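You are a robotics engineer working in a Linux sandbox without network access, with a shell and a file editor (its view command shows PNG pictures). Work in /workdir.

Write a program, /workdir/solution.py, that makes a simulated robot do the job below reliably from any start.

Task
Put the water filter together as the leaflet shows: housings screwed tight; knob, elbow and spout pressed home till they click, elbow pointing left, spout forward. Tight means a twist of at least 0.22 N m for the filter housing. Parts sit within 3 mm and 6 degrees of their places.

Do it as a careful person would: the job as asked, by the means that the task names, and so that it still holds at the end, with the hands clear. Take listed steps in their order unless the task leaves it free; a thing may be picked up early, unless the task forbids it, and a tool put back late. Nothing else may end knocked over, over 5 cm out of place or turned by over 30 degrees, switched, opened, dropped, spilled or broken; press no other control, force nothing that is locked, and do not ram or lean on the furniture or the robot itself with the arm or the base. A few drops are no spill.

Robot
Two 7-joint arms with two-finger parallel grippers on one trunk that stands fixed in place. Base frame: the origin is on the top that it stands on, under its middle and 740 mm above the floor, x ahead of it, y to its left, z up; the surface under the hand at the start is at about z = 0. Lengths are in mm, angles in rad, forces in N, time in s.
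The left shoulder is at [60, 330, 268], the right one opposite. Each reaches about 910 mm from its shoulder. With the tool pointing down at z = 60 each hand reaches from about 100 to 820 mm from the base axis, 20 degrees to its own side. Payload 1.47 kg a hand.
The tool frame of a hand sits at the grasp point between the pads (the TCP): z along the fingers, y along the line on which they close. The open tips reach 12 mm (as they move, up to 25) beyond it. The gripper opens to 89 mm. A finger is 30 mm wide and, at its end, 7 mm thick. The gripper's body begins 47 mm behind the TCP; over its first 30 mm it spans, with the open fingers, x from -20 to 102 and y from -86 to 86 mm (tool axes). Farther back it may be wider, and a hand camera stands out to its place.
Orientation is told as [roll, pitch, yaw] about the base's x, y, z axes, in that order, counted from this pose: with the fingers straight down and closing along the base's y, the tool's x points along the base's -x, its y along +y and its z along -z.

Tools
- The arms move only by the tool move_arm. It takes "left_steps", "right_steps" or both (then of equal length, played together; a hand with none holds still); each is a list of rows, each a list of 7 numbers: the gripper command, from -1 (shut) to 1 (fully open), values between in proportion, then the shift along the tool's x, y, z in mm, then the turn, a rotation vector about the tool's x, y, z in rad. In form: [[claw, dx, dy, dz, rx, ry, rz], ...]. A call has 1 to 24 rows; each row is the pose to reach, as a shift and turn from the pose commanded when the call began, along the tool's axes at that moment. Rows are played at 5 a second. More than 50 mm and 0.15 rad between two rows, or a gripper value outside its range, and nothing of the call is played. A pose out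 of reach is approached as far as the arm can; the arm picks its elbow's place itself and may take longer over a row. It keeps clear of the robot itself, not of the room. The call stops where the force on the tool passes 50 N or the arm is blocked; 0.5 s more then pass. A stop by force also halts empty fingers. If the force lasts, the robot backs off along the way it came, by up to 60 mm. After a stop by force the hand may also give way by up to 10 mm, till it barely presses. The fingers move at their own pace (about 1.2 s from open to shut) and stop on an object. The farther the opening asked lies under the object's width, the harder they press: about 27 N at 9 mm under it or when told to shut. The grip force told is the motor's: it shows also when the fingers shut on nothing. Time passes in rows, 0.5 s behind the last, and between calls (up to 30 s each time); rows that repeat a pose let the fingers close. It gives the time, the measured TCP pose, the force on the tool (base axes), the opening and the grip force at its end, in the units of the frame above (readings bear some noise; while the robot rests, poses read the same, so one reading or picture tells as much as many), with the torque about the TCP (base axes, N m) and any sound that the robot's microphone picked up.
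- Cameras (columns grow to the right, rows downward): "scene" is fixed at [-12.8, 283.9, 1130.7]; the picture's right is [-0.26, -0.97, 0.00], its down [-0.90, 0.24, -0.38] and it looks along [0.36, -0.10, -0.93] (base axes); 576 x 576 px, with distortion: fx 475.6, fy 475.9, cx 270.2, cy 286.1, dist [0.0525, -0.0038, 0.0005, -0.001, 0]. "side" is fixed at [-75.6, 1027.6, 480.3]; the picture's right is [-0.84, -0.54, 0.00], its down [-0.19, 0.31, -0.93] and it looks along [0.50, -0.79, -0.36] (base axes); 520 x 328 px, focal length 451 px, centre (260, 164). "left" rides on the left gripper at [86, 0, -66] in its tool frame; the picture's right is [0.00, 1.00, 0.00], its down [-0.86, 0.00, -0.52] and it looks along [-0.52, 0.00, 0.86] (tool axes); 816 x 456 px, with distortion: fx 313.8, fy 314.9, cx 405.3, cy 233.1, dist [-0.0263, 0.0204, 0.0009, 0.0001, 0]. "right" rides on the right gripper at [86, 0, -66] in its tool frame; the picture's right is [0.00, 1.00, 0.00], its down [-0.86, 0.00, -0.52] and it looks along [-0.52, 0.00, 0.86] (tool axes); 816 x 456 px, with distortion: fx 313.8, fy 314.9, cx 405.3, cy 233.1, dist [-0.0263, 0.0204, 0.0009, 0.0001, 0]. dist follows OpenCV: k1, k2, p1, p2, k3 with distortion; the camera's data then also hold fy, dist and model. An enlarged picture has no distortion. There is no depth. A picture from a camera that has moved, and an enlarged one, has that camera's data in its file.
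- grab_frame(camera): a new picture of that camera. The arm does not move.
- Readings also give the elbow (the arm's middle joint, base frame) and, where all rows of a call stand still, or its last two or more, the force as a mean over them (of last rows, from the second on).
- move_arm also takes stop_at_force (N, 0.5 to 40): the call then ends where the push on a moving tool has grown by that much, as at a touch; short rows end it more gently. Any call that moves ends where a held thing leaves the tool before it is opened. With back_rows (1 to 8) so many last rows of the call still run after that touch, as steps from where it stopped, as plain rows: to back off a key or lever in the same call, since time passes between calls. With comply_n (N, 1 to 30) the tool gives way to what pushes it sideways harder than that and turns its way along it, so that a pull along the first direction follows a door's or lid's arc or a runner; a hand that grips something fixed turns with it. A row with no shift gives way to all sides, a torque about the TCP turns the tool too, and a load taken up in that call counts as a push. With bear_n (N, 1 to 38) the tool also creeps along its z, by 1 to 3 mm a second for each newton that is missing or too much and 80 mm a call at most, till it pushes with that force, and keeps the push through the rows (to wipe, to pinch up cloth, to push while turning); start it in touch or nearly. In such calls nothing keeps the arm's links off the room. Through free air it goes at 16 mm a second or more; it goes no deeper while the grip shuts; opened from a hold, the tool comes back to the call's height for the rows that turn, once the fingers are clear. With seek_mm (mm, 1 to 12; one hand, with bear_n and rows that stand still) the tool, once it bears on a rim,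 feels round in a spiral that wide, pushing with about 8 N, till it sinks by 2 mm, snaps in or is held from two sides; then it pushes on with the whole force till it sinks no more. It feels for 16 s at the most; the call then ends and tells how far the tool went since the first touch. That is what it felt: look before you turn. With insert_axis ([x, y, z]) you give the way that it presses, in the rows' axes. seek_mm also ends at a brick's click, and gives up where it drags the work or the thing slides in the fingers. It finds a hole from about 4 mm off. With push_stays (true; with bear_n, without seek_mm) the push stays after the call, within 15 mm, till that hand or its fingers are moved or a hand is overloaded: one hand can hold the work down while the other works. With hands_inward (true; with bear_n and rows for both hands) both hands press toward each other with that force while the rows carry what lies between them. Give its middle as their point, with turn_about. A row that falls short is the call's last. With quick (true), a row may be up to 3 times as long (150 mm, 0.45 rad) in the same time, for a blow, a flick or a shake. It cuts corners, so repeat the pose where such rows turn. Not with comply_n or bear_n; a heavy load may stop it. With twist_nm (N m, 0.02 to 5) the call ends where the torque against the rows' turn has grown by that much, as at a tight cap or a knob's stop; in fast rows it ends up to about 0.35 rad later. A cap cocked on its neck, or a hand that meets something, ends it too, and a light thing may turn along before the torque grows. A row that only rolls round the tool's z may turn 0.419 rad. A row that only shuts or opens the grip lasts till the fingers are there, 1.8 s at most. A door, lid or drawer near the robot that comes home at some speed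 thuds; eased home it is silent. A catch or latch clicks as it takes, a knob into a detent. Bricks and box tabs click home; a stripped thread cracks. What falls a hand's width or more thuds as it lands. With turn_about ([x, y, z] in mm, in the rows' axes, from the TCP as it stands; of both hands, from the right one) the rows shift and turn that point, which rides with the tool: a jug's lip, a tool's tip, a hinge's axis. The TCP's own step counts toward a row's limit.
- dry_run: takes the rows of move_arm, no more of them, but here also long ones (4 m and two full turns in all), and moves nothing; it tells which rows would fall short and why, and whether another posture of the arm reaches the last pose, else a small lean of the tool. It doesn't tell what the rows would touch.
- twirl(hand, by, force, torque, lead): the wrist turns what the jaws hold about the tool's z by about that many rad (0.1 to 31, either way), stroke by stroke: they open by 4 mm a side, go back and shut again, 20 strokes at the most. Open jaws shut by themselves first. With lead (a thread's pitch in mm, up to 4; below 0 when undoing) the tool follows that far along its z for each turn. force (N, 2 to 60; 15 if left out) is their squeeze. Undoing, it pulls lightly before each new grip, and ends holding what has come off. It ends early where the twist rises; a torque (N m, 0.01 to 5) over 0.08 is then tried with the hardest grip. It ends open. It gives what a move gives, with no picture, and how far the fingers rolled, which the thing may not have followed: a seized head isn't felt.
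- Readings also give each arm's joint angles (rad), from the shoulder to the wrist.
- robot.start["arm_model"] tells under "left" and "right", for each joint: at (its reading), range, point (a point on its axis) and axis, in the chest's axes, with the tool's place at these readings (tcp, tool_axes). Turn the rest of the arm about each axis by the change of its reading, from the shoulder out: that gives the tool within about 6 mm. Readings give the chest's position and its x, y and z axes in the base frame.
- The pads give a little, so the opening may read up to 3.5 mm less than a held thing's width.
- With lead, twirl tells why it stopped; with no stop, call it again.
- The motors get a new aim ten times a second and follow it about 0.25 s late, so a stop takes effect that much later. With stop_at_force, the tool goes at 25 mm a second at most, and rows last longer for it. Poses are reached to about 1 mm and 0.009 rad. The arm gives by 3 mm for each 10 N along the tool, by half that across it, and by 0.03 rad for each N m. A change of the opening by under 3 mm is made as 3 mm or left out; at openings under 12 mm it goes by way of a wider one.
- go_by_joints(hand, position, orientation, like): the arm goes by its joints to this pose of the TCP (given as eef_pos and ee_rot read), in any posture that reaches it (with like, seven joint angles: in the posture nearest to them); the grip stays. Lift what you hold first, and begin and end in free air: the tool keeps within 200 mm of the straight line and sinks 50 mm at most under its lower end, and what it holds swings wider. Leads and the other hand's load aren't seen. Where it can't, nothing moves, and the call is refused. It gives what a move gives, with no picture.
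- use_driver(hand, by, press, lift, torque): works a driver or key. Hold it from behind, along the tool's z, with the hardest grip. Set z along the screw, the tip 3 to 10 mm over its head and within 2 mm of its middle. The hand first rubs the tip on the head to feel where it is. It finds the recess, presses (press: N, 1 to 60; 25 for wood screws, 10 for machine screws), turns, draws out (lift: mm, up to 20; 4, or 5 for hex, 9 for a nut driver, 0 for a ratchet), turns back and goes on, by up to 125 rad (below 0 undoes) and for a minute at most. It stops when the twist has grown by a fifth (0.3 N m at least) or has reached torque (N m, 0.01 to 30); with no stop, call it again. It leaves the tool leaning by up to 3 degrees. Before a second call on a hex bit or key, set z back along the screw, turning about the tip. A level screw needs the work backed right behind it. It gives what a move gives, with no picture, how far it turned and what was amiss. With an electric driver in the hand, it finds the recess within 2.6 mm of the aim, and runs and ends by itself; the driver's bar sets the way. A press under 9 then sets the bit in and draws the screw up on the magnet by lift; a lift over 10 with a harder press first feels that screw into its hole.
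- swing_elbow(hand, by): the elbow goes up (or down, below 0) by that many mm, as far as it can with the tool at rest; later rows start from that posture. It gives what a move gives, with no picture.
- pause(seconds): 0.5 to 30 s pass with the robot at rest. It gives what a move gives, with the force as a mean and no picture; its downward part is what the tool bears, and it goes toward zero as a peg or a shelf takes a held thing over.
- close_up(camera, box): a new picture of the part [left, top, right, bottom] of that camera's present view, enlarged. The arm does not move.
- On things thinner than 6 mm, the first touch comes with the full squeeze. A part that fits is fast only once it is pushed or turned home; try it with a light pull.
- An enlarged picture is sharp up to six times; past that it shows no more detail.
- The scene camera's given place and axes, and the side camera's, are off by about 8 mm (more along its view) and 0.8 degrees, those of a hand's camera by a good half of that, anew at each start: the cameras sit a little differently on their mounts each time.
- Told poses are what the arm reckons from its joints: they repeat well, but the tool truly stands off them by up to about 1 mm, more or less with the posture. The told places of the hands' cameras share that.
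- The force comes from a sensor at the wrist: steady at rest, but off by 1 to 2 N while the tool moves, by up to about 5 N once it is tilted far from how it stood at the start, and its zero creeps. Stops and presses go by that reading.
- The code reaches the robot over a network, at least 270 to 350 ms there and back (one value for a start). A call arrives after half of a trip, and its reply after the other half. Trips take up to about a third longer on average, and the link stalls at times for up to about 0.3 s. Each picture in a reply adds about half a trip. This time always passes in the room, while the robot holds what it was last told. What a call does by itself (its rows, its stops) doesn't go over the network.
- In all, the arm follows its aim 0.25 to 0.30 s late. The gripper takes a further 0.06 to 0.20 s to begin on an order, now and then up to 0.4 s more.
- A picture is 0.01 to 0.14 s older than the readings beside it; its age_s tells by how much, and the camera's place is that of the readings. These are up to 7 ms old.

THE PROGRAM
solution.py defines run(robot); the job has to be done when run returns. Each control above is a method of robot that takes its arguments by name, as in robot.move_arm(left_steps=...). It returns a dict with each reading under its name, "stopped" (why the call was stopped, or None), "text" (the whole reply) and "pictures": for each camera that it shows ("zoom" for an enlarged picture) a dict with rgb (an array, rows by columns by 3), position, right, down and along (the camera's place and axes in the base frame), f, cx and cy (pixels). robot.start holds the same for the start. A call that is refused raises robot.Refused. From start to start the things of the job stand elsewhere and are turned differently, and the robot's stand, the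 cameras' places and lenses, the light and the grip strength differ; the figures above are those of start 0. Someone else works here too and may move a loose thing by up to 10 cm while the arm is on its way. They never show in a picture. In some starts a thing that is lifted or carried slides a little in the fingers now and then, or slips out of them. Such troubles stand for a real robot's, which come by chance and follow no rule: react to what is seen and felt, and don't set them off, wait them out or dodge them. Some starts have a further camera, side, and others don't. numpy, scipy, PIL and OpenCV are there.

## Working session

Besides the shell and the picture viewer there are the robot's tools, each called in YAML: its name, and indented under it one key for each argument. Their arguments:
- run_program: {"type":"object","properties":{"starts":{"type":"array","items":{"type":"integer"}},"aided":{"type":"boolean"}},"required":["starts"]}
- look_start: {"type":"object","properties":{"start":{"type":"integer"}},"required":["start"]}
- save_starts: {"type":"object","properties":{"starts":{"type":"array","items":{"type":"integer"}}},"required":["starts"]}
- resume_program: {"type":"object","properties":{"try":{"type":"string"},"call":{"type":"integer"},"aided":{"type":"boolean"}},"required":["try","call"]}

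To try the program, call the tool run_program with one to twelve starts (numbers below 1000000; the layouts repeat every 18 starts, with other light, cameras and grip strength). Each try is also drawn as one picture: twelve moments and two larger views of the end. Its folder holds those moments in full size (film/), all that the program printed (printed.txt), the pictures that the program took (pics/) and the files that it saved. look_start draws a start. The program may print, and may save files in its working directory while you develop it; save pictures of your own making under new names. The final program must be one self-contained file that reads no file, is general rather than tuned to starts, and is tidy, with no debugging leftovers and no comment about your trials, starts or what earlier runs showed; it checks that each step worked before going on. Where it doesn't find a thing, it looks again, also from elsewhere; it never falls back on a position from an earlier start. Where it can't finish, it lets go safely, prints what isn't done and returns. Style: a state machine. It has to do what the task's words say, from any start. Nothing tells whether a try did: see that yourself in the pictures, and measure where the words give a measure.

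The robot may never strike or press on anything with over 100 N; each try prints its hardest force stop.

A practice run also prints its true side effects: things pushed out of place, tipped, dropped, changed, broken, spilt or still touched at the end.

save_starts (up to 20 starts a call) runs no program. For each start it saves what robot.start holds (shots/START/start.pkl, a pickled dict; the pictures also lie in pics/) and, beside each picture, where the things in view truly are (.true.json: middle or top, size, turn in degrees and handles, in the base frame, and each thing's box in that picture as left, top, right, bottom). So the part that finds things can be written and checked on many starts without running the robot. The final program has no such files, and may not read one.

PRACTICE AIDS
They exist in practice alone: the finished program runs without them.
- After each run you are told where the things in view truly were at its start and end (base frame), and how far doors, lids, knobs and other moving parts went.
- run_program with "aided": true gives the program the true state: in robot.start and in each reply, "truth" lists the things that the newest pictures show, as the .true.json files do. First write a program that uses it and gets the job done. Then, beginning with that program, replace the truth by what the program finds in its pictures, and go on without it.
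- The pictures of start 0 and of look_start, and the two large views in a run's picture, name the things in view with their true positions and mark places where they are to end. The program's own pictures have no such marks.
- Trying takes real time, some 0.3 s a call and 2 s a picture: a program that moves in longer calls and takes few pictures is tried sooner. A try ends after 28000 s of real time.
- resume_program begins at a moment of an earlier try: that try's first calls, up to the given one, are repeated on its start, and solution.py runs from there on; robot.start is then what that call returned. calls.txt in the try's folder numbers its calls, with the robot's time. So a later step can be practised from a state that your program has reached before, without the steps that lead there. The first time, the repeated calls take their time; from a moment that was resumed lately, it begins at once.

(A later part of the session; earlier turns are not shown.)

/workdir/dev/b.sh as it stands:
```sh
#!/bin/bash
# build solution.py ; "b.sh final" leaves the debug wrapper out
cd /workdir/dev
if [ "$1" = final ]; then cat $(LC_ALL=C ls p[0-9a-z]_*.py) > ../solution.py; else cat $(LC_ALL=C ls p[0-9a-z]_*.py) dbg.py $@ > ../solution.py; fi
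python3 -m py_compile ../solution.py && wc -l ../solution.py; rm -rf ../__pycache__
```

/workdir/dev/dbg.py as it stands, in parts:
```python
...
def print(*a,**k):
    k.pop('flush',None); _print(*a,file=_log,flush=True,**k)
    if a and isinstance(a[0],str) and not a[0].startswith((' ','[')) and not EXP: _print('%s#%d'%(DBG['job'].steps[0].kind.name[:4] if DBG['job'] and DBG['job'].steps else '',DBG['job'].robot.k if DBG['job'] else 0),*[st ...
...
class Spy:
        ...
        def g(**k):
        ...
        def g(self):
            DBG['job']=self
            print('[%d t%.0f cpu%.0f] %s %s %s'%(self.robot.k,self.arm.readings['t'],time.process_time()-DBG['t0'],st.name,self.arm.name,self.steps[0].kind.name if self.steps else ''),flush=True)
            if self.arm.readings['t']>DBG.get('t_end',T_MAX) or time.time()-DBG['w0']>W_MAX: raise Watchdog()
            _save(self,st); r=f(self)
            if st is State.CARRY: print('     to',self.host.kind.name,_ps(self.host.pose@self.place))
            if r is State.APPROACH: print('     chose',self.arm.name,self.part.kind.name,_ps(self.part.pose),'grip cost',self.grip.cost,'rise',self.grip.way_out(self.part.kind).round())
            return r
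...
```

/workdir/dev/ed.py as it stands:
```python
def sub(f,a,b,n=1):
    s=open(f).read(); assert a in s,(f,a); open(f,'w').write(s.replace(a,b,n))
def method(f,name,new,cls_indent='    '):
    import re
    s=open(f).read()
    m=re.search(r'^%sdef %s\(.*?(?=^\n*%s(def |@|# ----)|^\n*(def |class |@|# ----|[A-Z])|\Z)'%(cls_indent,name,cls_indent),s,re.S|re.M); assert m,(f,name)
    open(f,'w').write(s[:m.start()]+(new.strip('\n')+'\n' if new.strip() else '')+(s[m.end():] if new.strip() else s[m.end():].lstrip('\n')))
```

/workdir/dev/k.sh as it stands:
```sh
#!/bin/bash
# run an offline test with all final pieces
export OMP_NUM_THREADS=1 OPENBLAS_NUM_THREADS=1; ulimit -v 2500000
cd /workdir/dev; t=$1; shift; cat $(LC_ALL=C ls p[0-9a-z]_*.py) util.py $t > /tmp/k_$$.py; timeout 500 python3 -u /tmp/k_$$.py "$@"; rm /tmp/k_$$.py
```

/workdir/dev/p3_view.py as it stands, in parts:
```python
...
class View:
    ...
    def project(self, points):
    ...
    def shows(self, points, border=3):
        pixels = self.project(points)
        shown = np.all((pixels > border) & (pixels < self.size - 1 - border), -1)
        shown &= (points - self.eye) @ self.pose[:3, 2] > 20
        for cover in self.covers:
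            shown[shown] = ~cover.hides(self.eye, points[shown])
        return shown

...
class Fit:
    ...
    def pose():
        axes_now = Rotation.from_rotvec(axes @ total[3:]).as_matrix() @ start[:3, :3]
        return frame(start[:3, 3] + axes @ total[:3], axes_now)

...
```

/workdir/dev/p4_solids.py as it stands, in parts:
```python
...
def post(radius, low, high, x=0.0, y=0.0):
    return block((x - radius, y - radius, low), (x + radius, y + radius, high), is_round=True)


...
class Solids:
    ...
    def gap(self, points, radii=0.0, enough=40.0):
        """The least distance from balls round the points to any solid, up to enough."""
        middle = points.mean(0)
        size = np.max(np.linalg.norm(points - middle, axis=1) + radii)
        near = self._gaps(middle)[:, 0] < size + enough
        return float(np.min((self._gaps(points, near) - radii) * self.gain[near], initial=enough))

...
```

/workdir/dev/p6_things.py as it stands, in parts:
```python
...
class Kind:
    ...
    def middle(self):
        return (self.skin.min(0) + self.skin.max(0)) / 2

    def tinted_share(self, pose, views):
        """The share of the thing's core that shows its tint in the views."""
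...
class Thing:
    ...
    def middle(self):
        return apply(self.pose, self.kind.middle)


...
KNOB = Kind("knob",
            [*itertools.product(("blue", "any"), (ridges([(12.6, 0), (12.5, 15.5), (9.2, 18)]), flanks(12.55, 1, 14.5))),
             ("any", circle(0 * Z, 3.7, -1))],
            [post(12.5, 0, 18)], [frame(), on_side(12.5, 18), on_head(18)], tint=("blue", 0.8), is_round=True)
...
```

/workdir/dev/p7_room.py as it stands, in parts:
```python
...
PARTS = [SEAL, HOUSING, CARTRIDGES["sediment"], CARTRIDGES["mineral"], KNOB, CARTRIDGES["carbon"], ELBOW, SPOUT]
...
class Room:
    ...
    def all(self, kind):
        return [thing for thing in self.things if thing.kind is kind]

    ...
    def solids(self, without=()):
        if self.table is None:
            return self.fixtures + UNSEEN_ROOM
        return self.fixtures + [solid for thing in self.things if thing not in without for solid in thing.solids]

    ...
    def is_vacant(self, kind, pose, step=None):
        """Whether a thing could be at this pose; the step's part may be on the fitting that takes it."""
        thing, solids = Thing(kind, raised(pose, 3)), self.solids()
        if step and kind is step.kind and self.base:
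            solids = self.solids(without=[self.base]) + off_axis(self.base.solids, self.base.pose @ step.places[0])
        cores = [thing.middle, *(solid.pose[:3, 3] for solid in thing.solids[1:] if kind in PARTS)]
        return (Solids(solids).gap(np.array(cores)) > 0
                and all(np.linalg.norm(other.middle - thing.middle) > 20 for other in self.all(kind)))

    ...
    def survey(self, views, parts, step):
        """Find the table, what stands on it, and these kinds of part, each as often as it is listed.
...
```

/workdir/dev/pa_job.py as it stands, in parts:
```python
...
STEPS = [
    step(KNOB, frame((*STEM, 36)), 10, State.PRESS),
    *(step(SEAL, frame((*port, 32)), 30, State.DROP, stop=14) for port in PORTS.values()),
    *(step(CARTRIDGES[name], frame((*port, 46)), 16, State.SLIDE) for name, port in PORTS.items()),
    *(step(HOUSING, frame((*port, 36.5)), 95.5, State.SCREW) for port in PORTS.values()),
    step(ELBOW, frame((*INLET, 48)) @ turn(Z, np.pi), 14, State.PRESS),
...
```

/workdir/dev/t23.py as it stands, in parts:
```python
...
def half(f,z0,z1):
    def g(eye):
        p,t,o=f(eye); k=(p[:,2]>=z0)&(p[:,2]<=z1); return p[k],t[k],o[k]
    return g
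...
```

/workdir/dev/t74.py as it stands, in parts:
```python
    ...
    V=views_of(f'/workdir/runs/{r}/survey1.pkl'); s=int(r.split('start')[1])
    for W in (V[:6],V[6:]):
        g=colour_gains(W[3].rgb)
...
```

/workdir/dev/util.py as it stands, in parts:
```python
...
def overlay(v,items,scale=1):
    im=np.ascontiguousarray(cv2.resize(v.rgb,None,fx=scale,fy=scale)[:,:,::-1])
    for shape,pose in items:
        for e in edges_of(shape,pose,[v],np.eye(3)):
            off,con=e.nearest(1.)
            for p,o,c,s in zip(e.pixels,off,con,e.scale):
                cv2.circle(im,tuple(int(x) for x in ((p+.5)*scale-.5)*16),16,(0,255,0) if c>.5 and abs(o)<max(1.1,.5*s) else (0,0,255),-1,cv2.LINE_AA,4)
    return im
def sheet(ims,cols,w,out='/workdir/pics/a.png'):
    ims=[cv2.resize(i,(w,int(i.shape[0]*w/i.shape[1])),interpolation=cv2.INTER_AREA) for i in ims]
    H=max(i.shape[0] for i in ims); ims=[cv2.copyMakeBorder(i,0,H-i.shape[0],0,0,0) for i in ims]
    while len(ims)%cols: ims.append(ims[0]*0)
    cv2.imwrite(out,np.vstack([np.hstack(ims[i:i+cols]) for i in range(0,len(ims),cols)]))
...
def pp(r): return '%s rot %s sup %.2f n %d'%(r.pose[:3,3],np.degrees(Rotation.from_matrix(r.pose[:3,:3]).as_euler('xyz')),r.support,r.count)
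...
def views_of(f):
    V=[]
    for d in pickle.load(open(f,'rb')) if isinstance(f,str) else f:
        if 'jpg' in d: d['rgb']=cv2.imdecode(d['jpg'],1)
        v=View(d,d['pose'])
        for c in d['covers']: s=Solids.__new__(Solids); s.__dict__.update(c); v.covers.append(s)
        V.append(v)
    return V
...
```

```bash
cd /workdir/dev; for r in ../runs/038_start*; do echo -n "${r: -3} "; grep -h " mount " $r/log.txt | awk '{printf "%s %s ",$2,$3}'; grep -h " mount " $r/log.txt | tail -1 | sed 's/.*gains//' | tr -d '\n '; echo -n " "; grep -c "survey" $r/log.txt | tr -d '\n'; python3 - $r/log.txt <<'E'
import sys,re,numpy as np
o=[]
for l in open(sys.argv[1]):
    m=re.match(r'\s+found (\w+).*?(True|False)(.*d\[(.*)\])?',l)
    if m and m[1] not in('wall','holder'): o.append('%s%s:%s'%(m[1][:2],'?'*(m[2]=='False'),'%.0f'%np.linalg.norm([float(x) for x in m[4].split()]) if m[4] else '-'))
print('',len(o),*o)
E
done
```

```text
540 4 m0.91 4 m0.94 [[1.0,1.0,1.01],[0.91,1.0,1.06]] 1 16 le:13 ba:1 tr:4 tr:2 se:3 se:4 se:3 ho?:1 ho:1 ho:1 se:0 mi:0 kn?:0 ca:0 el:2 sp:2
541 4 m0.91 4 m0.92 [[0.96,1.0,1.05],[0.96,1.0,1.01]] 1 16 le:13 ba:3 tr:4 tr:2 se:3 se:4 se?:3 ho?:2 ho:2 ho:1 se:3 mi:3 kn?:2 ca:3 el:2 sp:1
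542 4 m0.88 4 m0.90 [[0.98,1.0,1.04],[0.97,1.0,1.06]] 1 16 le:12 ba:2 tr:4 tr:2 se:3 se:3 se:3 ho?:0 ho:1 ho:2 se:2 mi:1 kn?:206 ca:1 el:2 sp:3
543 4 m0.87 4 m0.94 [[0.95,1.0,1.05],[1.0,1.0,1.02]] 1 16 le:13 ba:1 tr:1 tr:5 se:2 se:3 se:2 ho:1 ho?:1 ho:1 se:0 mi:1 kn?:1 ca:1 el:2 sp:3
544 4 m0.95 4 m0.95 [[1.02,1.0,0.99],[0.97,1.0,1.03]] 1 16 le:12 ba:1 tr:1 tr:4 se:2 se:1 se:2 ho?:1 ho:1 ho:1 se:0 mi:0 kn?:1 ca:1 el:3 sp:3
545 4 m0.93 4 m0.90 [[1.0,1.0,1.04],[0.98,1.0,1.05]] 1 16 le:12 ba:1 tr:4 tr:2 se:1 se:2 se:1 ho?:0 ho:1 ho:1 se:1 mi:0 kn?:0 ca:0 el:1 sp:3
546 4 m0.85 4 m0.93 [[0.97,1.0,1.0],[1.02,1.0,0.98]] 1 16 le:13 ba:2 tr:4 tr:2 se:1 se:1 se:2 ho?:2 ho:1 ho:1 se:1 mi:2 kn?:1 ca:1 el:2 sp:3
547 4 m0.95 4 m0.95 [[0.97,1.0,1.02],[0.95,1.0,1.02]] 1 16 le:13 ba:0 tr:1 tr:4 se:3 se:2 se:3 ho?:1 ho:1 ho:1 se:1 mi:1 kn?:2 ca:1 el:2 sp:1
548 4 m0.88 4 m0.78 [[1.0,1.0,1.01],[0.97,1.0,1.03]] 1 16 le:12 ba:2 tr:1 tr:5 se:3 se:1 se:2 ho:1 ho:2 ho?:1 se:1 mi:1 kn?:0 ca:1 el:3 sp:3
549 4 m0.93 4 m0.95 [[1.0,1.0,1.01],[1.03,1.0,1.01]] 1 16 le:13 ba:1 tr:4 tr:2 se:3 se:4 se:3 ho:1 ho:1 ho:1 se:1 mi:1 kn?:0 ca:1 el:2 sp:3
550 4 m0.91 4 m0.92 [[0.98,1.0,1.03],[0.98,1.0,1.04]] 1 16 le:13 ba:2 tr:4 tr:3 se:2 se:2 se:4 ho:1 ho?:0 ho:1 se:1 mi:2 kn?:1 ca:3 el:2 sp:1
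552 4 m0.97 4 m0.79 [[1.02,1.0,0.97],[1.05,1.0,0.94]] 1 16 le:13 ba:2 tr:4 tr:1 se:3 se:3 se:3 ho?:1 ho:1 ho?:2 se:0 mi:0 kn?:0 ca:1 el:2 sp:1
```

```bash
cd /workdir/dev; grep -E "knob|housing" ../runs/038_start542/log.txt | grep found | cut -c1-150; cat > t75.py <<'E'
def newroom():
    return Room([post(70,0,330,60,y) for y in (330,-330)]+[post(60,z-60,z+60,x,y) for x,y,z in ((-13,284,1130),)])
r=sys.argv[1]
V=views_of(f'/workdir/runs/{r}/survey1.pkl'); s=int(r.split('start')[1])
_fa=fit_afresh; F=[]
def fit_afresh(kind,start,spread,views,grain):
    f=_fa(kind,start,spread,views,grain)
    if kind is KNOB and f.merit>.25: print(kind.name,start[:3,3],pp(f),'m %.2f'%f.merit,'tint %.2f'%kind.tinted_share(f.pose,views)); F.append(f)
    return f
R=newroom(); R.survey(V,[g.kind for g in STEPS][:10],STEPS[0])
ims=[]
for p in (R.all(KNOB)[0].middle,np.array([239,-546,13])):
  W=sorted([v for v in V if v.shows(p[None],30)[0]],key=lambda v:np.linalg.norm(v.eye-p))
  for v in (W*4)[:4]:
    c=v.project(p[None])[0]; r=v.focal[0]*100/np.linalg.norm(v.eye-p)
    M=np.array([[200/r,0,200-c[0]*200/r],[0,200/r,150-c[1]*200/r]])
    ims.append(cv2.warpAffine(overlay(v,[(KNOB.shape,R.all(KNOB)[0].pose)]),M,(400,300),flags=cv2.INTER_CUBIC))
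sheet(ims,4,400)
E
./k.sh t75.py 038_start542
```

```text
     found housing [  97.3 -676.2   27.6] [ 1.6 89.9 85.3] False T [ 103. -624.   28.] y84.0 t90 d[ 0.1 -0.  -0.3]
     found housing [ 357.5 -480.3    4.1] [-0.5  0.1 -0. ] True T [ 358. -479.   57.] y5.0 t0 d[-0.5 -0.8 -0.5]
     found housing [ 458.7 -470.9    4.1] [ 0.  -0.4  0. ] True T [ 458. -469.   57.] y5.0 t0 d[ 0.3 -2.  -0.4]
     found knob [  72.6 -657.2   12.5] [  -0.1   90.  -100.8] False T [ 239. -546.   13.] y94.0 t0 d[-168.  -120.    -0.5]
knob [ 236.   -546.      4.29] [ 238.87 -547.21    3.05] rot [0.07 0.04 0.  ] sup 0.66 n 188 m 0.61 tint 1.00
knob [ 234.21 -550.5    16.79] [ 232.82 -550.46   14.89] rot [-179.75   89.92 -150.74] sup 0.47 n 156 m 0.43 tint 1.00
knob [  72.56 -657.14   12.5 ] [  72.62 -656.39   12.5 ] rot [  0.77  89.98 -99.79] sup 0.92 n 35 m 0.64 tint 1.00
knob [ 242.   -549.     22.29] [ 239.21 -547.28   19.23] rot [179.9   -0.01 180.  ] sup 0.59 n 213 m 0.55 tint 1.00
```

View /workdir/pics/a.png

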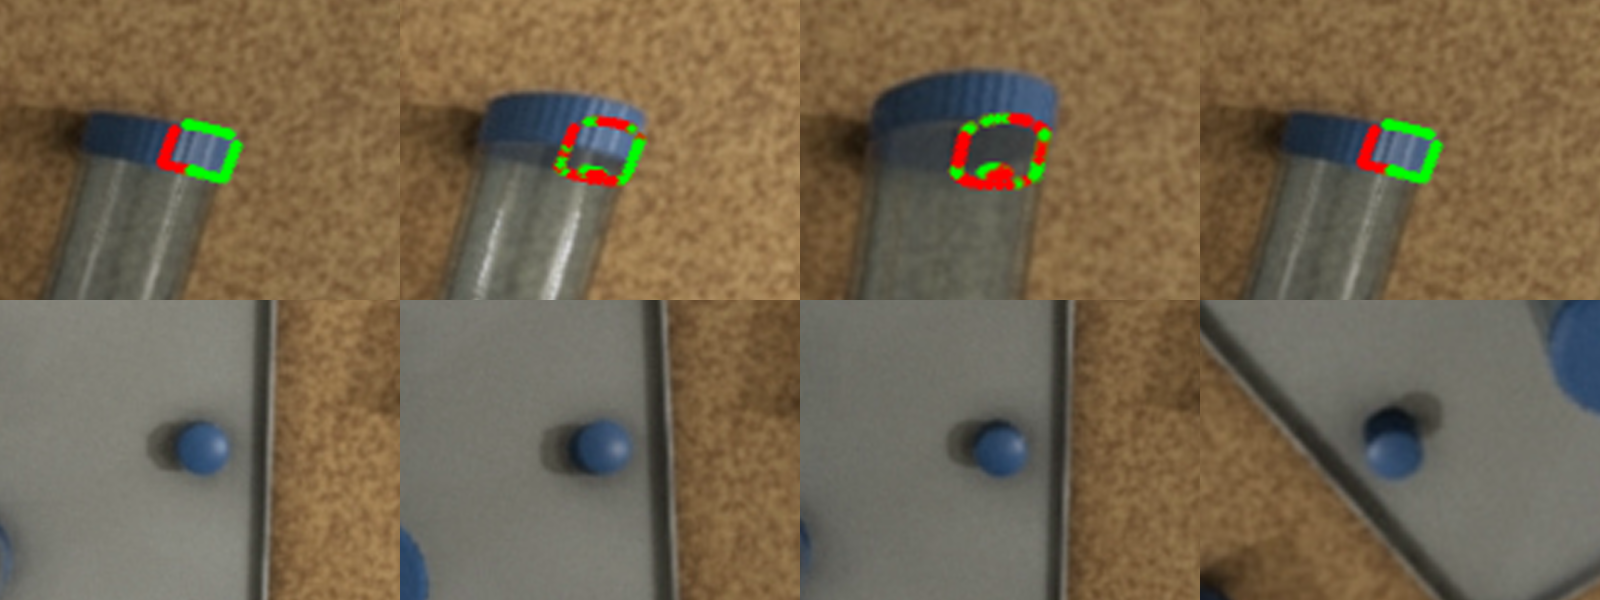

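```bash
cd /workdir/dev; cat > e_tmp.py <<'E'
from ed import *
sub('p7_room.py','''        cores = [thing.middle, *(solid.pose[:3, 3] for solid in thing.solids[1:] if kind in PARTS)]
        return (Solids(solids).gap(np.array(cores)) > 0
''','''        cores, radii = thing.middle[None], 0.0
        if kind in PARTS:
            body = Solids(thing.solids[1:] or thing.solids)       # without a plug
            cores, radii = body.middle, 0.65 * body.half[:, 0].min(1)
        return (Solids(solids).gap(cores, radii) > 0
''')
E
python3 e_tmp.py; sed -i 's/    for W in (V\[:6\],V\[6:\]):/    for W in (V[:6],V[6:]) if r<"038" else ():/' t74.py; (./k.sh t74.py 038_start542 038_start541 > /tmp/r1.txt 2>&1 &) ; ./k.sh t74.py 038_start552 038_start550 > /tmp/r2.txt 2>&1; sleep 8; cat /tmp/r1.txt /tmp/r2.txt; cat t62.py
```

```text
542 2 19 t37 [ -75. -794.  738.  421.] leaf:- base:2 tray:4 tray:2 seal:3 seal:3 seal:3 hous?:0 hous:1 hous:2 sedi:2 mine:1 knob?:1 carb:1 elbo:2 hold:- hold:- spou:3
541 1 19 t38 [-150. -794.  642.  421.] leaf:13 base:3 tray:686 tray:2 seal:3 seal:4 seal?:3 hous?:3 hous:2 hous:1 sedi:3 mine:3 knob?:2 carb:3 elbo:2 hold:- hold:- spou:2
552 12 19 t54 [ -72. -494.  741.  721.] leaf:13 base:2 tray:1 tray:4 seal:3 seal:3 seal:3 hous?:1 hous:1 hous?:2 sedi:0 mine:0 knob?:0 carb:1 elbo:2 hold:- hold:- spou?:2
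550 10 19 t36 [-150. -794.  639.  421.] leaf:13 base:2 tray:627 tray:2 seal:2 seal:2 seal:4 hous:1 hous:1 hous?:0 sedi:1 mine:2 knob?:1 carb:3 elbo:2 hold:- hold:- spou:1
for a in sys.argv[1:]:
    s,call,n=a.split(':')
    J=ck(f'036_start{s}',call+'_'); R=J.room
    V=views_of(f'/workdir/runs/036_start{s}/survey{n}.pkl'); kind=J.step.kind
    R.things=[t for t in R.things if not (t.kind is kind and not t.is_sure)]; R.phantoms.clear()
    before=list(R.things); t0=time.time()
    _add=Room.add
    def add(self,k,f): print('   add',k.name,Thing(k,f.pose).middle,pp(f),'merit %.2f'%f.merit); _add(self,k,f)
    Room.add=add
    R.find(kind,[g.kind for g in J.steps].count(kind),V,[],J.step); Room.add=_add
    print(a,kind.name,'%.0fs'%(time.time()-t0))
    pickle.dump([t.pose for t in R.things if t not in before and t.kind is kind],open(f'/tmp/pose_{s}_{call}.pk','wb'))
```

```bash
cd /workdir/dev; sed -i 's/thing, solids = Thing(kind, raised(pose, 3)), self.solids()/thing, solids = Thing(kind, raised(pose, 5)), self.solids()/' p7_room.py; grep -n "raised(pose, 5)" p7_room.py; ./b.sh; mkdir -p bak5; cp p*.py bak5; rm -rf ../runs/03[0-3]_start*/ck ../runs/03[0-3]_start*/pics; df -h /workdir | tail -1
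```

```text
78:        thing, solids = Thing(kind, raised(pose, 5)), self.solids()
2492 ../solution.py
/dev/vda        252G   12G   70G  15% /
```

run_program:
  starts: [721,722,724,725,726,728,729,730,732,735,736,737]

```text
start 721: the program ran to its end; ended at 1372 s after 751 calls; force stops 0; side effects: none; picture: runs/039_start721/film.png
truly, at the start (base frame, mm): water filter base middle [375.0, -284.0, 31.0], turned 24.0 degrees; rubber seal middle [140.0, 114.0, 15.0], turned -3.0 degrees; sediment cartridge middle [333.0, -8.0, 47.0], turned -3.0 degrees; rubber seal middle [240.0, 108.0, 15.0], turned -3.0 degrees; carbon cartridge middle [152.0, 46.0, 47.0], turned -108.0 degrees; rubber seal middle [340.0, 102.0, 15.0], turned -3.0 degrees; mineral cartridge middle [233.0, -2.0, 47.0], turned -3.0 degrees; filter housing middle [33.0, -543.0, 28.0], turned -103.0 degrees; filter housing middle [258.0, -577.0, 57.0], turned -6.0 degrees; filter housing middle [357.0, -587.0, 57.0], turned -6.0 degrees; filter spout middle [344.0, -712.0, 88.0], turned -6.0 degrees; inlet elbow middle [247.0, -679.0, 28.0], turned 84.0 degrees; flow knob middle [109.0, -617.0, 13.0], turned 92.0 degrees; water filter leaflet middle [530.0, 97.0, 133.0], turned -87.0 degrees; cartridge tray middle [237.0, 53.0, 6.0], turned -93.0 degrees; checked napkin middle [30.0, -919.0, 17.0], its own corners [[-23.0, -916.0, 25.0], [39.0, -1007.0, 3.0], [6.0, -961.0, 32.0], [-30.0, -808.0, 3.0]], 19% lying open
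truly, at the end (base frame, mm): water filter base middle [375.0, -283.0, 31.0], turned 24.0 degrees; rubber seal middle [447.0, -237.0, 34.0], turned -44.0 degrees; sediment cartridge middle [291.0, -305.0, 89.0], turned -174.0 degrees; rubber seal middle [369.0, -270.0, 35.0], turned 80.0 degrees; carbon cartridge middle [369.0, -270.0, 89.0], turned -114.0 degrees; rubber seal middle [292.0, -305.0, 35.0], turned 162.0 degrees; mineral cartridge middle [447.0, -236.0, 89.0], turned -70.0 degrees; filter housing middle [447.0, -236.0, 89.0], turned 74.0 degrees; filter housing middle [292.0, -305.0, 89.0], turned 26.0 degrees; filter housing middle [369.0, -271.0, 89.0], turned 70.0 degrees; filter spout middle [514.0, -237.0, 117.0], turned 23.0 degrees; inlet elbow middle [227.0, -333.0, 56.0], turned 22.0 degrees; flow knob middle [433.0, -309.0, 45.0], turned -153.0 degrees; housing tray middle [252.0, -631.0, 10.0], turned -96.0 degrees; checked napkin middle [30.0, -919.0, 17.0], its own corners [[-23.0, -916.0, 25.0], [39.0, -1007.0, 3.0], [6.0, -961.0, 32.0], [-30.0, -808.0, 3.0]], 19% lying open

start 722: the program ran to its end; ended at 1314 s after 657 calls; force stops 0; side effects: none; picture: runs/039_start722/film.png
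truly, at the start (base frame, mm): water filter base middle [455.0, -240.0, 31.0], turned -174.0 degrees; rubber seal middle [248.0, 102.0, 15.0], turned -2.0 degrees; sediment cartridge middle [445.0, -13.0, 47.0], turned -2.0 degrees; rubber seal middle [348.0, 99.0, 15.0], turned -2.0 degrees; carbon cartridge middle [216.0, -7.0, 47.0], turned -132.0 degrees; rubber seal middle [448.0, 96.0, 15.0], turned -2.0 degrees; mineral cartridge middle [345.0, -10.0, 47.0], turned -2.0 degrees; filter housing middle [103.0, -624.0, 28.0], turned 84.0 degrees; filter housing middle [358.0, -479.0, 57.0], turned 5.0 degrees; filter housing middle [458.0, -469.0, 57.0], turned 5.0 degrees; filter spout middle [469.0, -595.0, 88.0], turned 5.0 degrees; inlet elbow middle [368.0, -582.0, 28.0], turned 95.0 degrees; flow knob middle [239.0, -546.0, 13.0], turned 94.0 degrees; cartridge tray middle [347.0, 45.0, 6.0], turned -92.0 degrees; checked napkin middle [130.0, -919.0, 17.0], its own corners [[77.0, -916.0, 25.0], [139.0, -1007.0, 3.0], [106.0, -961.0, 32.0], [70.0, -808.0, 3.0]], 19% lying open; water filter leaflet middle [643.0, 178.0, 133.0], turned -90.0 degrees
truly, at the end (base frame, mm): water filter base middle [455.0, -241.0, 31.0], turned -174.0 degrees; rubber seal middle [282.0, -560.0, 7.0], turned -176.0 degrees; sediment cartridge middle [445.0, -13.0, 47.0], turned -2.0 degrees; rubber seal middle [534.0, -238.0, 50.0], turned -106.0 degrees; carbon cartridge middle [216.0, -7.0, 47.0], turned -132.0 degrees; rubber seal middle [558.0, -244.0, 47.0], turned -37.0 degrees; mineral cartridge middle [345.0, -10.0, 47.0], turned -2.0 degrees; filter housing middle [103.0, -624.0, 28.0], turned 84.0 degrees; filter housing middle [358.0, -480.0, 57.0],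 turned 5.0 degrees; filter housing middle [457.0, -470.0, 57.0], turned 5.0 degrees; filter spout middle [469.0, -595.0, 88.0], turned 5.0 degrees; inlet elbow middle [368.0, -582.0, 28.0], turned 95.0 degrees; flow knob middle [407.0, -199.0, 45.0], turned 65.0 degrees; checked napkin middle [130.0, -919.0, 17.0], its own corners [[77.0, -916.0, 25.0], [139.0, -1007.0, 3.0], [106.0, -961.0, 32.0], [70.0, -808.0, 3.0]], 19% lying open
seal#136 carry: stopped (right hand): the held thing left the tool; the commanded pose is now the m
seal#237 grip: the seal is not in the fingers
seal#339 grip: the seal is not in the fingers
seal#656 Not done: seal, seal, seal, sediment cartridge, carbon cartridge, mineral cartridge, housing, housin

start 724: the program ran to its end; ended at 1408 s after 752 calls; force stops 0; side effects: none; picture: runs/039_start724/film.png
truly, at the start (base frame, mm): water filter base middle [431.0, -62.0, 31.0], turned -127.0 degrees; rubber seal middle [239.0, 312.0, 15.0], turned 10.0 degrees; sediment cartridge middle [455.0, 241.0, 47.0], turned 10.0 degrees; rubber seal middle [337.0, 331.0, 15.0], turned 10.0 degrees; carbon cartridge middle [269.0, 229.0, 47.0], turned -8.0 degrees; rubber seal middle [435.0, 349.0, 15.0], turned 10.0 degrees; mineral cartridge middle [357.0, 223.0, 47.0], turned 10.0 degrees; filter housing middle [232.0, -373.0, 32.0], turned -133.0 degrees; filter housing middle [340.0, -325.0, 57.0], turned 0.0 degrees; filter housing middle [440.0, -325.0, 57.0], turned 0.0 degrees; filter spout middle [440.0, -451.0, 88.0], turned 0.0 degrees; inlet elbow middle [340.0, -428.0, 28.0], turned 90.0 degrees; flow knob middle [213.0, -432.0, 13.0], turned -166.0 degrees; cartridge tray middle [347.0,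 277.0, 6.0], turned -80.0 degrees; housing tray middle [340.0, -380.0, 10.0], turned -90.0 degrees; water filter leaflet middle [640.0, 345.0, 133.0], turned -90.0 degrees
truly, at the end (base frame, mm): water filter base middle [431.0, -62.0, 31.0], turned -127.0 degrees; rubber seal middle [390.0, -137.0, 34.0], turned -165.0 degrees; sediment cartridge middle [494.0, -3.0, 89.0], turned 122.0 degrees; rubber seal middle [443.0, -70.0, 34.0], turned 84.0 degrees; carbon cartridge middle [443.0, -70.0, 89.0], turned -76.0 degrees; rubber seal middle [494.0, -3.0, 35.0], turned -11.0 degrees; mineral cartridge middle [391.0, -137.0, 89.0], turned -87.0 degrees; filter housing middle [391.0, -138.0, 89.0], turned -149.0 degrees; filter housing middle [443.0, -70.0, 89.0], turned 163.0 degrees; filter housing middle [494.0, -2.0, 89.0], turned 44.0 degrees; filter spout middle [331.0, -170.0, 117.0], turned -127.0 degrees; inlet elbow middle [537.0, 54.0, 56.0], turned -127.0 degrees; flow knob middle [368.0, -67.0, 45.0], turned 82.0 degrees; checked napkin middle [130.0, -719.0, 17.0], its own corners [[77.0, -716.0, 25.0], [139.0, -807.0, 3.0], [106.0, -761.0, 32.0], [70.0, -608.0, 3.0]], 19% lying open

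start 725: the program ran to its end; ended at 1510 s after 861 calls; force stops 0; side effects: none; picture: runs/039_start725/film.png
truly, at the start (base frame, mm): water filter base middle [486.0, -234.0, 31.0], turned -24.0 degrees; rubber seal middle [262.0, 97.0, 15.0], turned -3.0 degrees; sediment cartridge middle [457.0, -23.0, 47.0], turned -3.0 degrees; rubber seal middle [362.0, 92.0, 15.0], turned -3.0 degrees; carbon cartridge middle [300.0, -7.0, 47.0], turned -92.0 degrees; rubber seal middle [462.0, 87.0, 15.0], turned -3.0 degrees; mineral cartridge middle [357.0, -18.0, 47.0], turned -3.0 degrees; filter housing middle [95.0, -482.0, 28.0], turned -112.0 degrees; filter housing middle [340.0, -525.0, 57.0], turned 0.0 degrees; filter housing middle [440.0, -525.0, 57.0], turned 0.0 degrees; filter spout middle [440.0, -651.0, 88.0], turned 0.0 degrees; inlet elbow middle [340.0, -628.0, 28.0], turned 90.0 degrees; flow knob middle [242.0, -539.0, 13.0], turned -141.0 degrees; cartridge tray middle [359.0, 37.0, 6.0], turned -93.0 degrees; housing tray middle [340.0, -580.0, 10.0], turned -90.0 degrees; water filter leaflet middle [640.0, 145.0, 133.0], turned -90.0 degrees
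truly, at the end (base frame, mm): water filter base middle [485.0, -235.0, 31.0], turned -24.0 degrees; rubber seal middle [491.0, -222.0, 35.0], turned 67.0 degrees; sediment cartridge middle [413.0, -188.0, 89.0], turned -29.0 degrees; rubber seal middle [568.0, -256.0, 34.0], turned -110.0 degrees; carbon cartridge middle [490.0, -222.0, 89.0], turned 108.0 degrees; rubber seal middle [413.0, -188.0, 34.0], turned -35.0 degrees; mineral cartridge middle [568.0, -257.0, 89.0], turned 48.0 degrees; filter housing middle [568.0, -257.0, 89.0], turned -79.0 degrees; filter housing middle [491.0, -222.0, 89.0], turned 178.0 degrees; filter housing middle [413.0, -187.0, 89.0], turned 41.0 degrees; filter spout middle [613.0, -308.0, 117.0], turned -24.0 degrees; inlet elbow middle [349.0, -158.0, 56.0], turned -25.0 degrees; flow knob middle [504.0, -295.0, 45.0], turned -61.0 degrees; checked napkin middle [130.0, -919.0, 17.0], its own corners [[77.0, -916.0, 25.0], [139.0, -1007.0, 3.0], [106.0, -961.0, 32.0], [70.0, -808.0, 3.0]], 19% lying open
spou#673 carry: stopped (right hand): the held thing left the tool; the commanded pose is now the m

start 726: the program ran to its end; ended at 1416 s after 793 calls; force stops 0; side effects: none; picture: runs/039_start726/film.png
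truly, at the start (base frame, mm): water filter base middle [553.0, -279.0, 31.0], turned -173.0 degrees; rubber seal middle [255.0, 109.0, 15.0], turned -3.0 degrees; sediment cartridge middle [448.0, -13.0, 47.0], turned -3.0 degrees; rubber seal middle [355.0, 103.0, 15.0], turned -3.0 degrees; carbon cartridge middle [221.0, 19.0, 47.0], turned 93.0 degrees; rubber seal middle [454.0, 97.0, 15.0], turned -3.0 degrees; mineral cartridge middle [348.0, -7.0, 47.0], turned -3.0 degrees; filter housing middle [112.0, -550.0, 28.0], turned -110.0 degrees; filter housing middle [359.0, -493.0, 57.0], turned -3.0 degrees; filter housing middle [459.0, -498.0, 57.0], turned -3.0 degrees; filter spout middle [452.0, -624.0, 88.0], turned -3.0 degrees; inlet elbow middle [354.0, -597.0, 28.0], turned 87.0 degrees; flow knob middle [295.0, -555.0, 13.0], turned 47.0 degrees; water filter leaflet middle [638.0, 137.0, 133.0], turned -92.0 degrees; cartridge tray middle [351.0, 48.0, 6.0], turned -93.0 degrees; checked napkin middle [130.0, -919.0, 17.0], its own corners [[77.0, -916.0, 25.0], [139.0, -1007.0, 3.0], [106.0, -961.0, 32.0], [70.0, -808.0, 3.0]], 19% lying open
truly, at the end (base frame, mm): water filter base middle [518.0, -278.0, 31.0], turned -174.0 degrees; rubber seal middle [434.0, -301.0, 34.0], turned -156.0 degrees; sediment cartridge middle [604.0, -283.0, 89.0], turned -178.0 degrees; rubber seal middle [518.0, -292.0, 34.0], turned -36.0 degrees; carbon cartridge middle [519.0, -292.0, 89.0], turned -22.0 degrees; rubber seal middle [603.0, -283.0, 35.0], turned -51.0 degrees; mineral cartridge middle [434.0, -302.0, 89.0], turned -42.0 degrees; filter housing middle [435.0, -302.0, 89.0], turned -142.0 degrees; filter housing middle [519.0, -292.0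, 89.0], turned 25.0 degrees; filter housing middle [604.0, -283.0, 89.0], turned 41.0 degrees; filter spout middle [370.0, -281.0, 117.0], turned -174.0 degrees; inlet elbow middle [674.0, -275.0, 56.0], turned -170.0 degrees; flow knob middle [470.0, -236.0, 45.0], turned -41.0 degrees; checked napkin middle [130.0, -919.0, 17.0], its own corners [[77.0, -916.0, 25.0], [139.0, -1007.0, 3.0], [106.0, -961.0, 32.0], [70.0, -808.0, 3.0]], 19% lying open

start 728: the program ran to its end; ended at 1311 s after 747 calls; force stops 0; side effects: none; picture: runs/039_start728/film.png
truly, at the start (base frame, mm): water filter base middle [497.0, -94.0, 31.0], turned 159.0 degrees; rubber seal middle [238.0, 329.0, 15.0], turned 8.0 degrees; sediment cartridge middle [452.0, 250.0, 47.0], turned 8.0 degrees; rubber seal middle [337.0, 344.0, 15.0], turned 8.0 degrees; carbon cartridge middle [244.0, 259.0, 47.0], turned 36.0 degrees; rubber seal middle [436.0, 358.0, 15.0], turned 8.0 degrees; mineral cartridge middle [353.0, 235.0, 47.0], turned 8.0 degrees; filter housing middle [243.0, -288.0, 57.0], turned -70.0 degrees; filter housing middle [354.0, -346.0, 57.0], turned -13.0 degrees; filter housing middle [452.0, -368.0, 57.0], turned -13.0 degrees; filter spout middle [424.0, -491.0, 88.0], turned -13.0 degrees; inlet elbow middle [332.0, -447.0, 28.0], turned 77.0 degrees; flow knob middle [200.0, -395.0, 13.0], turned -107.0 degrees; housing tray middle [342.0, -400.0, 10.0], turned -103.0 degrees; water filter leaflet middle [643.0, 334.0, 133.0], turned -90.0 degrees; cartridge tray middle [345.0, 290.0, 6.0], turned -82.0 degrees
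truly, at the end (base frame, mm): water filter base middle [497.0, -95.0, 31.0], turned 159.0 degrees; rubber seal middle [413.0, -78.0, 35.0], turned 145.0 degrees; sediment cartridge middle [572.0, -138.0, 89.0], turned -133.0 degrees; rubber seal middle [492.0, -108.0, 34.0], turned 131.0 degrees; carbon cartridge middle [493.0, -108.0, 89.0], turned 120.0 degrees; rubber seal middle [571.0, -139.0, 35.0], turned -55.0 degrees; mineral cartridge middle [413.0, -78.0, 89.0], turned -28.0 degrees; filter housing middle [413.0, -78.0, 89.0], turned -84.0 degrees; filter housing middle [492.0, -108.0, 89.0], turned 167.0 degrees; filter housing middle [572.0, -139.0, 89.0], turned 47.0 degrees; filter spout middle [365.0, -30.0, 117.0], turned 159.0 degrees; inlet elbow middle [637.0, -164.0, 56.0], turned 158.0 degrees; flow knob middle [474.0, -36.0, 45.0], turned -23.0 degrees; checked napkin middle [130.0, -719.0, 17.0], its own corners [[77.0, -716.0, 25.0], [139.0, -807.0, 3.0], [106.0, -761.0, 32.0], [70.0, -608.0, 3.0]], 19% lying open
hous#532 approach: the housing is not where it was

start 729: the program ran to its end; ended at 1334 s after 738 calls; force stops 0; side effects: none; picture: runs/039_start729/film.png
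truly, at the start (base frame, mm): water filter base middle [501.0, -9.0, 31.0], turned -161.0 degrees; rubber seal middle [250.0, 452.0, 15.0], turned -8.0 degrees; sediment cartridge middle [433.0, 316.0, 47.0], turned -8.0 degrees; rubber seal middle [349.0, 438.0, 15.0], turned -8.0 degrees; carbon cartridge middle [275.0, 337.0, 47.0], turned -13.0 degrees; rubber seal middle [448.0, 425.0, 15.0], turned -8.0 degrees; mineral cartridge middle [334.0, 330.0, 47.0], turned -8.0 degrees; filter housing middle [221.0, -226.0, 57.0], turned 3.0 degrees; filter housing middle [321.0, -222.0, 57.0], turned 3.0 degrees; filter housing middle [421.0, -217.0, 57.0], turned 3.0 degrees; filter spout middle [427.0, -343.0, 88.0], turned 3.0 degrees; inlet elbow middle [326.0, -325.0, 28.0], turned 93.0 degrees; flow knob middle [280.0, -325.0, 13.0], turned -7.0 degrees; housing tray middle [324.0, -277.0, 10.0], turned -87.0 degrees; cartridge tray middle [341.0, 384.0, 6.0], turned -98.0 degrees
truly, at the end (base frame, mm): water filter base middle [501.0, -10.0, 31.0], turned -162.0 degrees; rubber seal middle [424.0, -49.0, 34.0], turned 171.0 degrees; sediment cartridge middle [586.0, 4.0, 89.0], turned 96.0 degrees; rubber seal middle [505.0, -23.0, 34.0], turned -66.0 degrees; carbon cartridge middle [505.0, -24.0, 89.0], turned 19.0 degrees; rubber seal middle [585.0, 4.0, 34.0], turned 34.0 degrees; mineral cartridge middle [425.0, -50.0, 89.0], turned -135.0 degrees; filter housing middle [425.0, -50.0, 89.0], turned 145.0 degrees; filter housing middle [505.0, -23.0, 89.0], turned -153.0 degrees; filter housing middle [586.0, 4.0, 89.0], turned 70.0 degrees; filter spout middle [357.0, -43.0, 117.0], turned -162.0 degrees; inlet elbow middle [653.0, 26.0, 56.0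], turned -164.0 degrees; flow knob middle [446.0, 21.0, 45.0], turned -122.0 degrees; checked napkin middle [130.0, -619.0, 17.0], its own corners [[77.0, -616.0, 25.0], [139.0, -707.0, 3.0], [106.0, -661.0, 32.0], [70.0, -508.0, 3.0]], 19% lying open

start 730: the program ran to its end; ended at 1530 s after 837 calls; force stops 0; side effects: none; picture: runs/039_start730/film.png
truly, at the start (base frame, mm): water filter base middle [338.0, -270.0, 31.0], turned 38.0 degrees; rubber seal middle [163.0, 107.0, 15.0], turned -5.0 degrees; sediment cartridge middle [352.0, -20.0, 47.0], turned -5.0 degrees; rubber seal middle [262.0, 98.0, 15.0], turned -5.0 degrees; carbon cartridge middle [174.0, 24.0, 47.0], turned 14.0 degrees; rubber seal middle [362.0, 89.0, 15.0], turned -5.0 degrees; mineral cartridge middle [252.0, -11.0, 47.0], turned -5.0 degrees; filter housing middle [165.0, -510.0, 32.0], turned -107.0 degrees; filter housing middle [254.0, -527.0, 57.0], turned -4.0 degrees; filter housing middle [354.0, -533.0, 57.0], turned -4.0 degrees; filter spout middle [345.0, -659.0, 88.0], turned -4.0 degrees; inlet elbow middle [247.0, -630.0, 28.0], turned 86.0 degrees; flow knob middle [50.0, -615.0, 9.0], turned 60.0 degrees; water filter leaflet middle [543.0, 159.0, 133.0], turned -90.0 degrees; cartridge tray middle [257.0, 44.0, 6.0], turned -95.0 degrees; housing tray middle [250.0, -582.0, 10.0], turned -94.0 degrees
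truly, at the end (base frame, mm): water filter base middle [336.0, -270.0, 31.0], turned 38.0 degrees; rubber seal middle [394.0, -207.0, 34.0], turned 14.0 degrees; sediment cartridge middle [260.0, -312.0, 89.0], turned -147.0 degrees; rubber seal middle [327.0, -259.0, 35.0], turned -33.0 degrees; carbon cartridge middle [327.0, -259.0, 89.0], turned 143.0 degrees; rubber seal middle [261.0, -311.0, 34.0], turned 175.0 degrees; mineral cartridge middle [393.0, -207.0, 89.0], turned 93.0 degrees; filter housing middle [394.0, -207.0, 89.0], turned 91.0 degrees; filter housing middle [327.0, -259.0, 89.0], turned 41.0 degrees; filter housing middle [260.0, -312.0, 89.0], turned 59.0 degrees; filter spout middle [460.0, -191.0, 117.0], turned 38.0 degrees; inlet elbow middle [205.0, -355.0, 56.0], turned 38.0 degrees; flow knob middle [398.0, -281.0, 45.0], turned 54.0 degrees; housing tray middle [250.0, -581.0, 10.0], turned -94.0 degrees; checked napkin middle [30.0, -919.0, 17.0], its own corners [[-23.0, -916.0, 25.0], [39.0, -1007.0, 3.0], [6.0, -961.0, 32.0], [-30.0, -808.0, 3.0]], 19% lying open
hous#366 approach: the housing is not where it was

start 732: the program ran to its end; ended at 1527 s after 802 calls; force stops 0; side effects: none; picture: runs/039_start732/film.png
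truly, at the start (base frame, mm): water filter base middle [475.0, 9.0, 31.0], turned 27.0 degrees; rubber seal middle [236.0, 399.0, 15.0], turned 3.0 degrees; sediment cartridge middle [441.0, 300.0, 47.0], turned 3.0 degrees; rubber seal middle [336.0, 404.0, 15.0], turned 3.0 degrees; carbon cartridge middle [205.0, 257.0, 47.0], turned -25.0 degrees; rubber seal middle [436.0, 409.0, 15.0], turned 3.0 degrees; mineral cartridge middle [341.0, 295.0, 47.0], turned 3.0 degrees; filter housing middle [257.0, -303.0, 32.0], turned -25.0 degrees; filter housing middle [362.0, -240.0, 57.0], turned -9.0 degrees; filter housing middle [460.0, -256.0, 57.0], turned -9.0 degrees; filter spout middle [440.0, -381.0, 88.0], turned -9.0 degrees; inlet elbow middle [345.0, -342.0, 28.0], turned 81.0 degrees; flow knob middle [129.0, -220.0, 9.0], turned 137.0 degrees; housing tray middle [353.0, -295.0, 10.0], turned -99.0 degrees; cartridge tray middle [338.0, 350.0, 6.0], turned -87.0 degrees
truly, at the end (base frame, mm): water filter base middle [476.0, 8.0, 31.0], turned 27.0 degrees; rubber seal middle [546.0, 58.0, 34.0], turned 42.0 degrees; sediment cartridge middle [393.0, -18.0, 89.0], turned -106.0 degrees; rubber seal middle [393.0, -17.0, 35.0], turned -173.0 degrees; carbon cartridge middle [469.0, 20.0, 89.0], turned 136.0 degrees; rubber seal middle [470.0, 20.0, 35.0], turned -177.0 degrees; mineral cartridge middle [545.0, 59.0, 89.0], turned -91.0 degrees; filter housing middle [545.0, 58.0, 89.0], turned -129.0 degrees; filter housing middle [469.0, 20.0, 89.0], turned 23.0 degrees; filter housing middle [393.0, -18.0, 89.0], turned 84.0 degrees; filter spout middle [613.0, 61.0, 117.0], turned 26.0 degrees; inlet elbow middle [330.0, -49.0, 56.0],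 turned 26.0 degrees; flow knob middle [535.0, -15.0, 45.0], turned 43.0 degrees; checked napkin middle [130.0, -619.0, 17.0], its own corners [[77.0, -616.0, 25.0], [139.0, -707.0, 3.0], [106.0, -661.0, 32.0], [70.0, -508.0, 3.0]], 19% lying open

start 735: the program ran to its end; ended at 1399 s after 773 calls; force stops 0; side effects: none; picture: runs/039_start735/film.png
truly, at the start (base frame, mm): water filter base middle [517.0, -303.0, 31.0], turned -163.0 degrees; rubber seal middle [250.0, 102.0, 15.0], turned -5.0 degrees; sediment cartridge middle [440.0, -23.0, 47.0], turned -5.0 degrees; rubber seal middle [350.0, 94.0, 15.0], turned -5.0 degrees; carbon cartridge middle [243.0, -50.0, 47.0], turned 55.0 degrees; rubber seal middle [449.0, 86.0, 15.0], turned -5.0 degrees; mineral cartridge middle [341.0, -15.0, 47.0], turned -5.0 degrees; filter housing middle [261.0, -612.0, 32.0], turned -29.0 degrees; filter housing middle [354.0, -501.0, 57.0], turned -2.0 degrees; filter housing middle [454.0, -505.0, 57.0], turned -2.0 degrees; filter spout middle [450.0, -631.0, 88.0], turned -2.0 degrees; inlet elbow middle [351.0, -605.0, 28.0], turned 88.0 degrees; flow knob middle [101.0, -609.0, 9.0], turned -12.0 degrees; cartridge tray middle [345.0, 39.0, 6.0], turned -95.0 degrees; water filter leaflet middle [640.0, 145.0, 133.0], turned -90.0 degrees; housing tray middle [352.0, -556.0, 10.0], turned -92.0 degrees
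truly, at the end (base frame, mm): water filter base middle [517.0, -303.0, 31.0], turned -163.0 degrees; rubber seal middle [441.0, -341.0, 34.0], turned 60.0 degrees; sediment cartridge middle [603.0, -291.0, 89.0], turned 73.0 degrees; rubber seal middle [521.0, -317.0, 34.0], turned -10.0 degrees; carbon cartridge middle [522.0, -316.0, 89.0], turned -153.0 degrees; rubber seal middle [602.0, -292.0, 35.0], turned -40.0 degrees; mineral cartridge middle [440.0, -341.0, 89.0], turned -167.0 degrees; filter housing middle [440.0, -341.0, 89.0], turned -93.0 degrees; filter housing middle [521.0, -317.0, 89.0], turned 63.0 degrees; filter housing middle [603.0, -292.0, 89.0], turned 171.0 degrees; filter spout middle [372.0, -333.0, 117.0], turned -162.0 degrees; inlet elbow middle [670.0, -272.0, 56.0], turned -165.0 degrees; flow knob middle [463.0, -271.0, 45.0], turned 120.0 degrees; checked napkin middle [130.0, -919.0, 17.0], its own corners [[77.0, -916.0, 25.0], [139.0, -1007.0, 3.0], [106.0, -961.0, 32.0], [70.0, -808.0, 3.0]], 19% lying open
knob#92 approach: the knob is not where it was

start 736: the program ran to its end; ended at 1417 s after 776 calls; force stops 0; side effects: none; picture: runs/039_start736/film.png
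truly, at the start (base frame, mm): water filter base middle [475.0, -44.0, 31.0], turned -173.0 degrees; rubber seal middle [242.0, 410.0, 15.0], turned 4.0 degrees; sediment cartridge middle [449.0, 315.0, 47.0], turned 4.0 degrees; rubber seal middle [342.0, 417.0, 15.0], turned 4.0 degrees; carbon cartridge middle [292.0, 352.0, 47.0], turned 100.0 degrees; rubber seal middle [441.0, 424.0, 15.0], turned 4.0 degrees; mineral cartridge middle [350.0, 308.0, 47.0], turned 4.0 degrees; filter housing middle [276.0, -257.0, 32.0], turned -10.0 degrees; filter housing middle [340.0, -225.0, 57.0], turned 0.0 degrees; filter housing middle [440.0, -225.0, 57.0], turned 0.0 degrees; filter spout middle [440.0, -351.0, 88.0], turned 0.0 degrees; inlet elbow middle [340.0, -328.0, 28.0], turned 90.0 degrees; flow knob middle [152.0, -256.0, 9.0], turned 34.0 degrees; housing tray middle [340.0, -280.0, 10.0], turned -90.0 degrees; cartridge tray middle [346.0, 362.0, 6.0], turned -86.0 degrees
truly, at the end (base frame, mm): water filter base middle [475.0, -43.0, 31.0], turned -174.0 degrees; rubber seal middle [392.0, -67.0, 34.0], turned 102.0 degrees; sediment cartridge middle [562.0, -48.0, 89.0], turned 26.0 degrees; rubber seal middle [561.0, -48.0, 34.0], turned 170.0 degrees; carbon cartridge middle [476.0, -57.0, 89.0], turned -73.0 degrees; rubber seal middle [477.0, -56.0, 34.0], turned -17.0 degrees; mineral cartridge middle [392.0, -67.0, 89.0], turned 54.0 degrees; filter housing middle [392.0, -67.0, 89.0], turned 66.0 degrees; filter housing middle [477.0, -57.0, 89.0], turned 12.0 degrees; filter housing middle [561.0, -48.0, 89.0], turned 71.0 degrees; filter spout middle [327.0, -46.0, 117.0], turned -173.0 degrees; inlet elbow middle [631.0, -40.0,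 56.0], turned -172.0 degrees; flow knob middle [428.0, -1.0, 45.0], turned 41.0 degrees; checked napkin middle [130.0, -619.0, 17.0], its own corners [[77.0, -616.0, 25.0], [139.0, -707.0, 3.0], [106.0, -661.0, 32.0], [70.0, -508.0, 3.0]], 19% lying open
hous#542 screw: the housing does not go in

start 737: the program ran to its end; ended at 1371 s after 740 calls; force stops 0; side effects: none; picture: runs/039_start737/film.png
truly, at the start (base frame, mm): water filter base middle [507.0, -19.0, 31.0], turned -165.0 degrees; rubber seal middle [241.0, 417.0, 15.0], turned 7.0 degrees; sediment cartridge middle [452.0, 332.0, 47.0], turned 7.0 degrees; rubber seal middle [340.0, 429.0, 15.0], turned 7.0 degrees; carbon cartridge middle [265.0, 286.0, 47.0], turned 19.0 degrees; rubber seal middle [439.0, 441.0, 15.0], turned 7.0 degrees; mineral cartridge middle [353.0, 320.0, 47.0], turned 7.0 degrees; filter housing middle [256.0, -223.0, 32.0], turned -102.0 degrees; filter housing middle [339.0, -229.0, 57.0], turned 2.0 degrees; filter housing middle [439.0, -227.0, 57.0], turned 2.0 degrees; filter spout middle [442.0, -353.0, 88.0], turned 1.0 degrees; inlet elbow middle [342.0, -333.0, 28.0], turned 92.0 degrees; flow knob middle [210.0, -286.0, 13.0], turned -166.0 degrees; housing tray middle [341.0, -284.0, 10.0], turned -88.0 degrees; cartridge tray middle [347.0, 374.0, 6.0], turned -83.0 degrees
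truly, at the end (base frame, mm): water filter base middle [508.0, -19.0, 31.0], turned -165.0 degrees; rubber seal middle [429.0, -53.0, 34.0], turned 178.0 degrees; sediment cartridge middle [593.0, -11.0, 89.0], turned 112.0 degrees; rubber seal middle [510.0, -33.0, 35.0], turned 167.0 degrees; carbon cartridge middle [512.0, -32.0, 89.0], turned 121.0 degrees; rubber seal middle [593.0, -10.0, 35.0], turned -5.0 degrees; mineral cartridge middle [429.0, -54.0, 89.0], turned -112.0 degrees; filter housing middle [429.0, -54.0, 89.0], turned -176.0 degrees; filter housing middle [511.0, -32.0, 89.0], turned -128.0 degrees; filter housing middle [593.0, -11.0, 89.0], turned -98.0 degrees; filter spout middle [362.0, -42.0, 117.0], turned -165.0 degrees; inlet elbow middle [662.0, 7.0, 56.0], turned -166.0 degrees; flow knob middle [455.0, 16.0, 45.0], turned -23.0 degrees; checked napkin middle [130.0, -619.0, 17.0], its own corners [[77.0, -616.0, 25.0], [139.0, -707.0, 3.0], [106.0, -661.0, 32.0], [70.0, -508.0, 3.0]], 19% lying open
```

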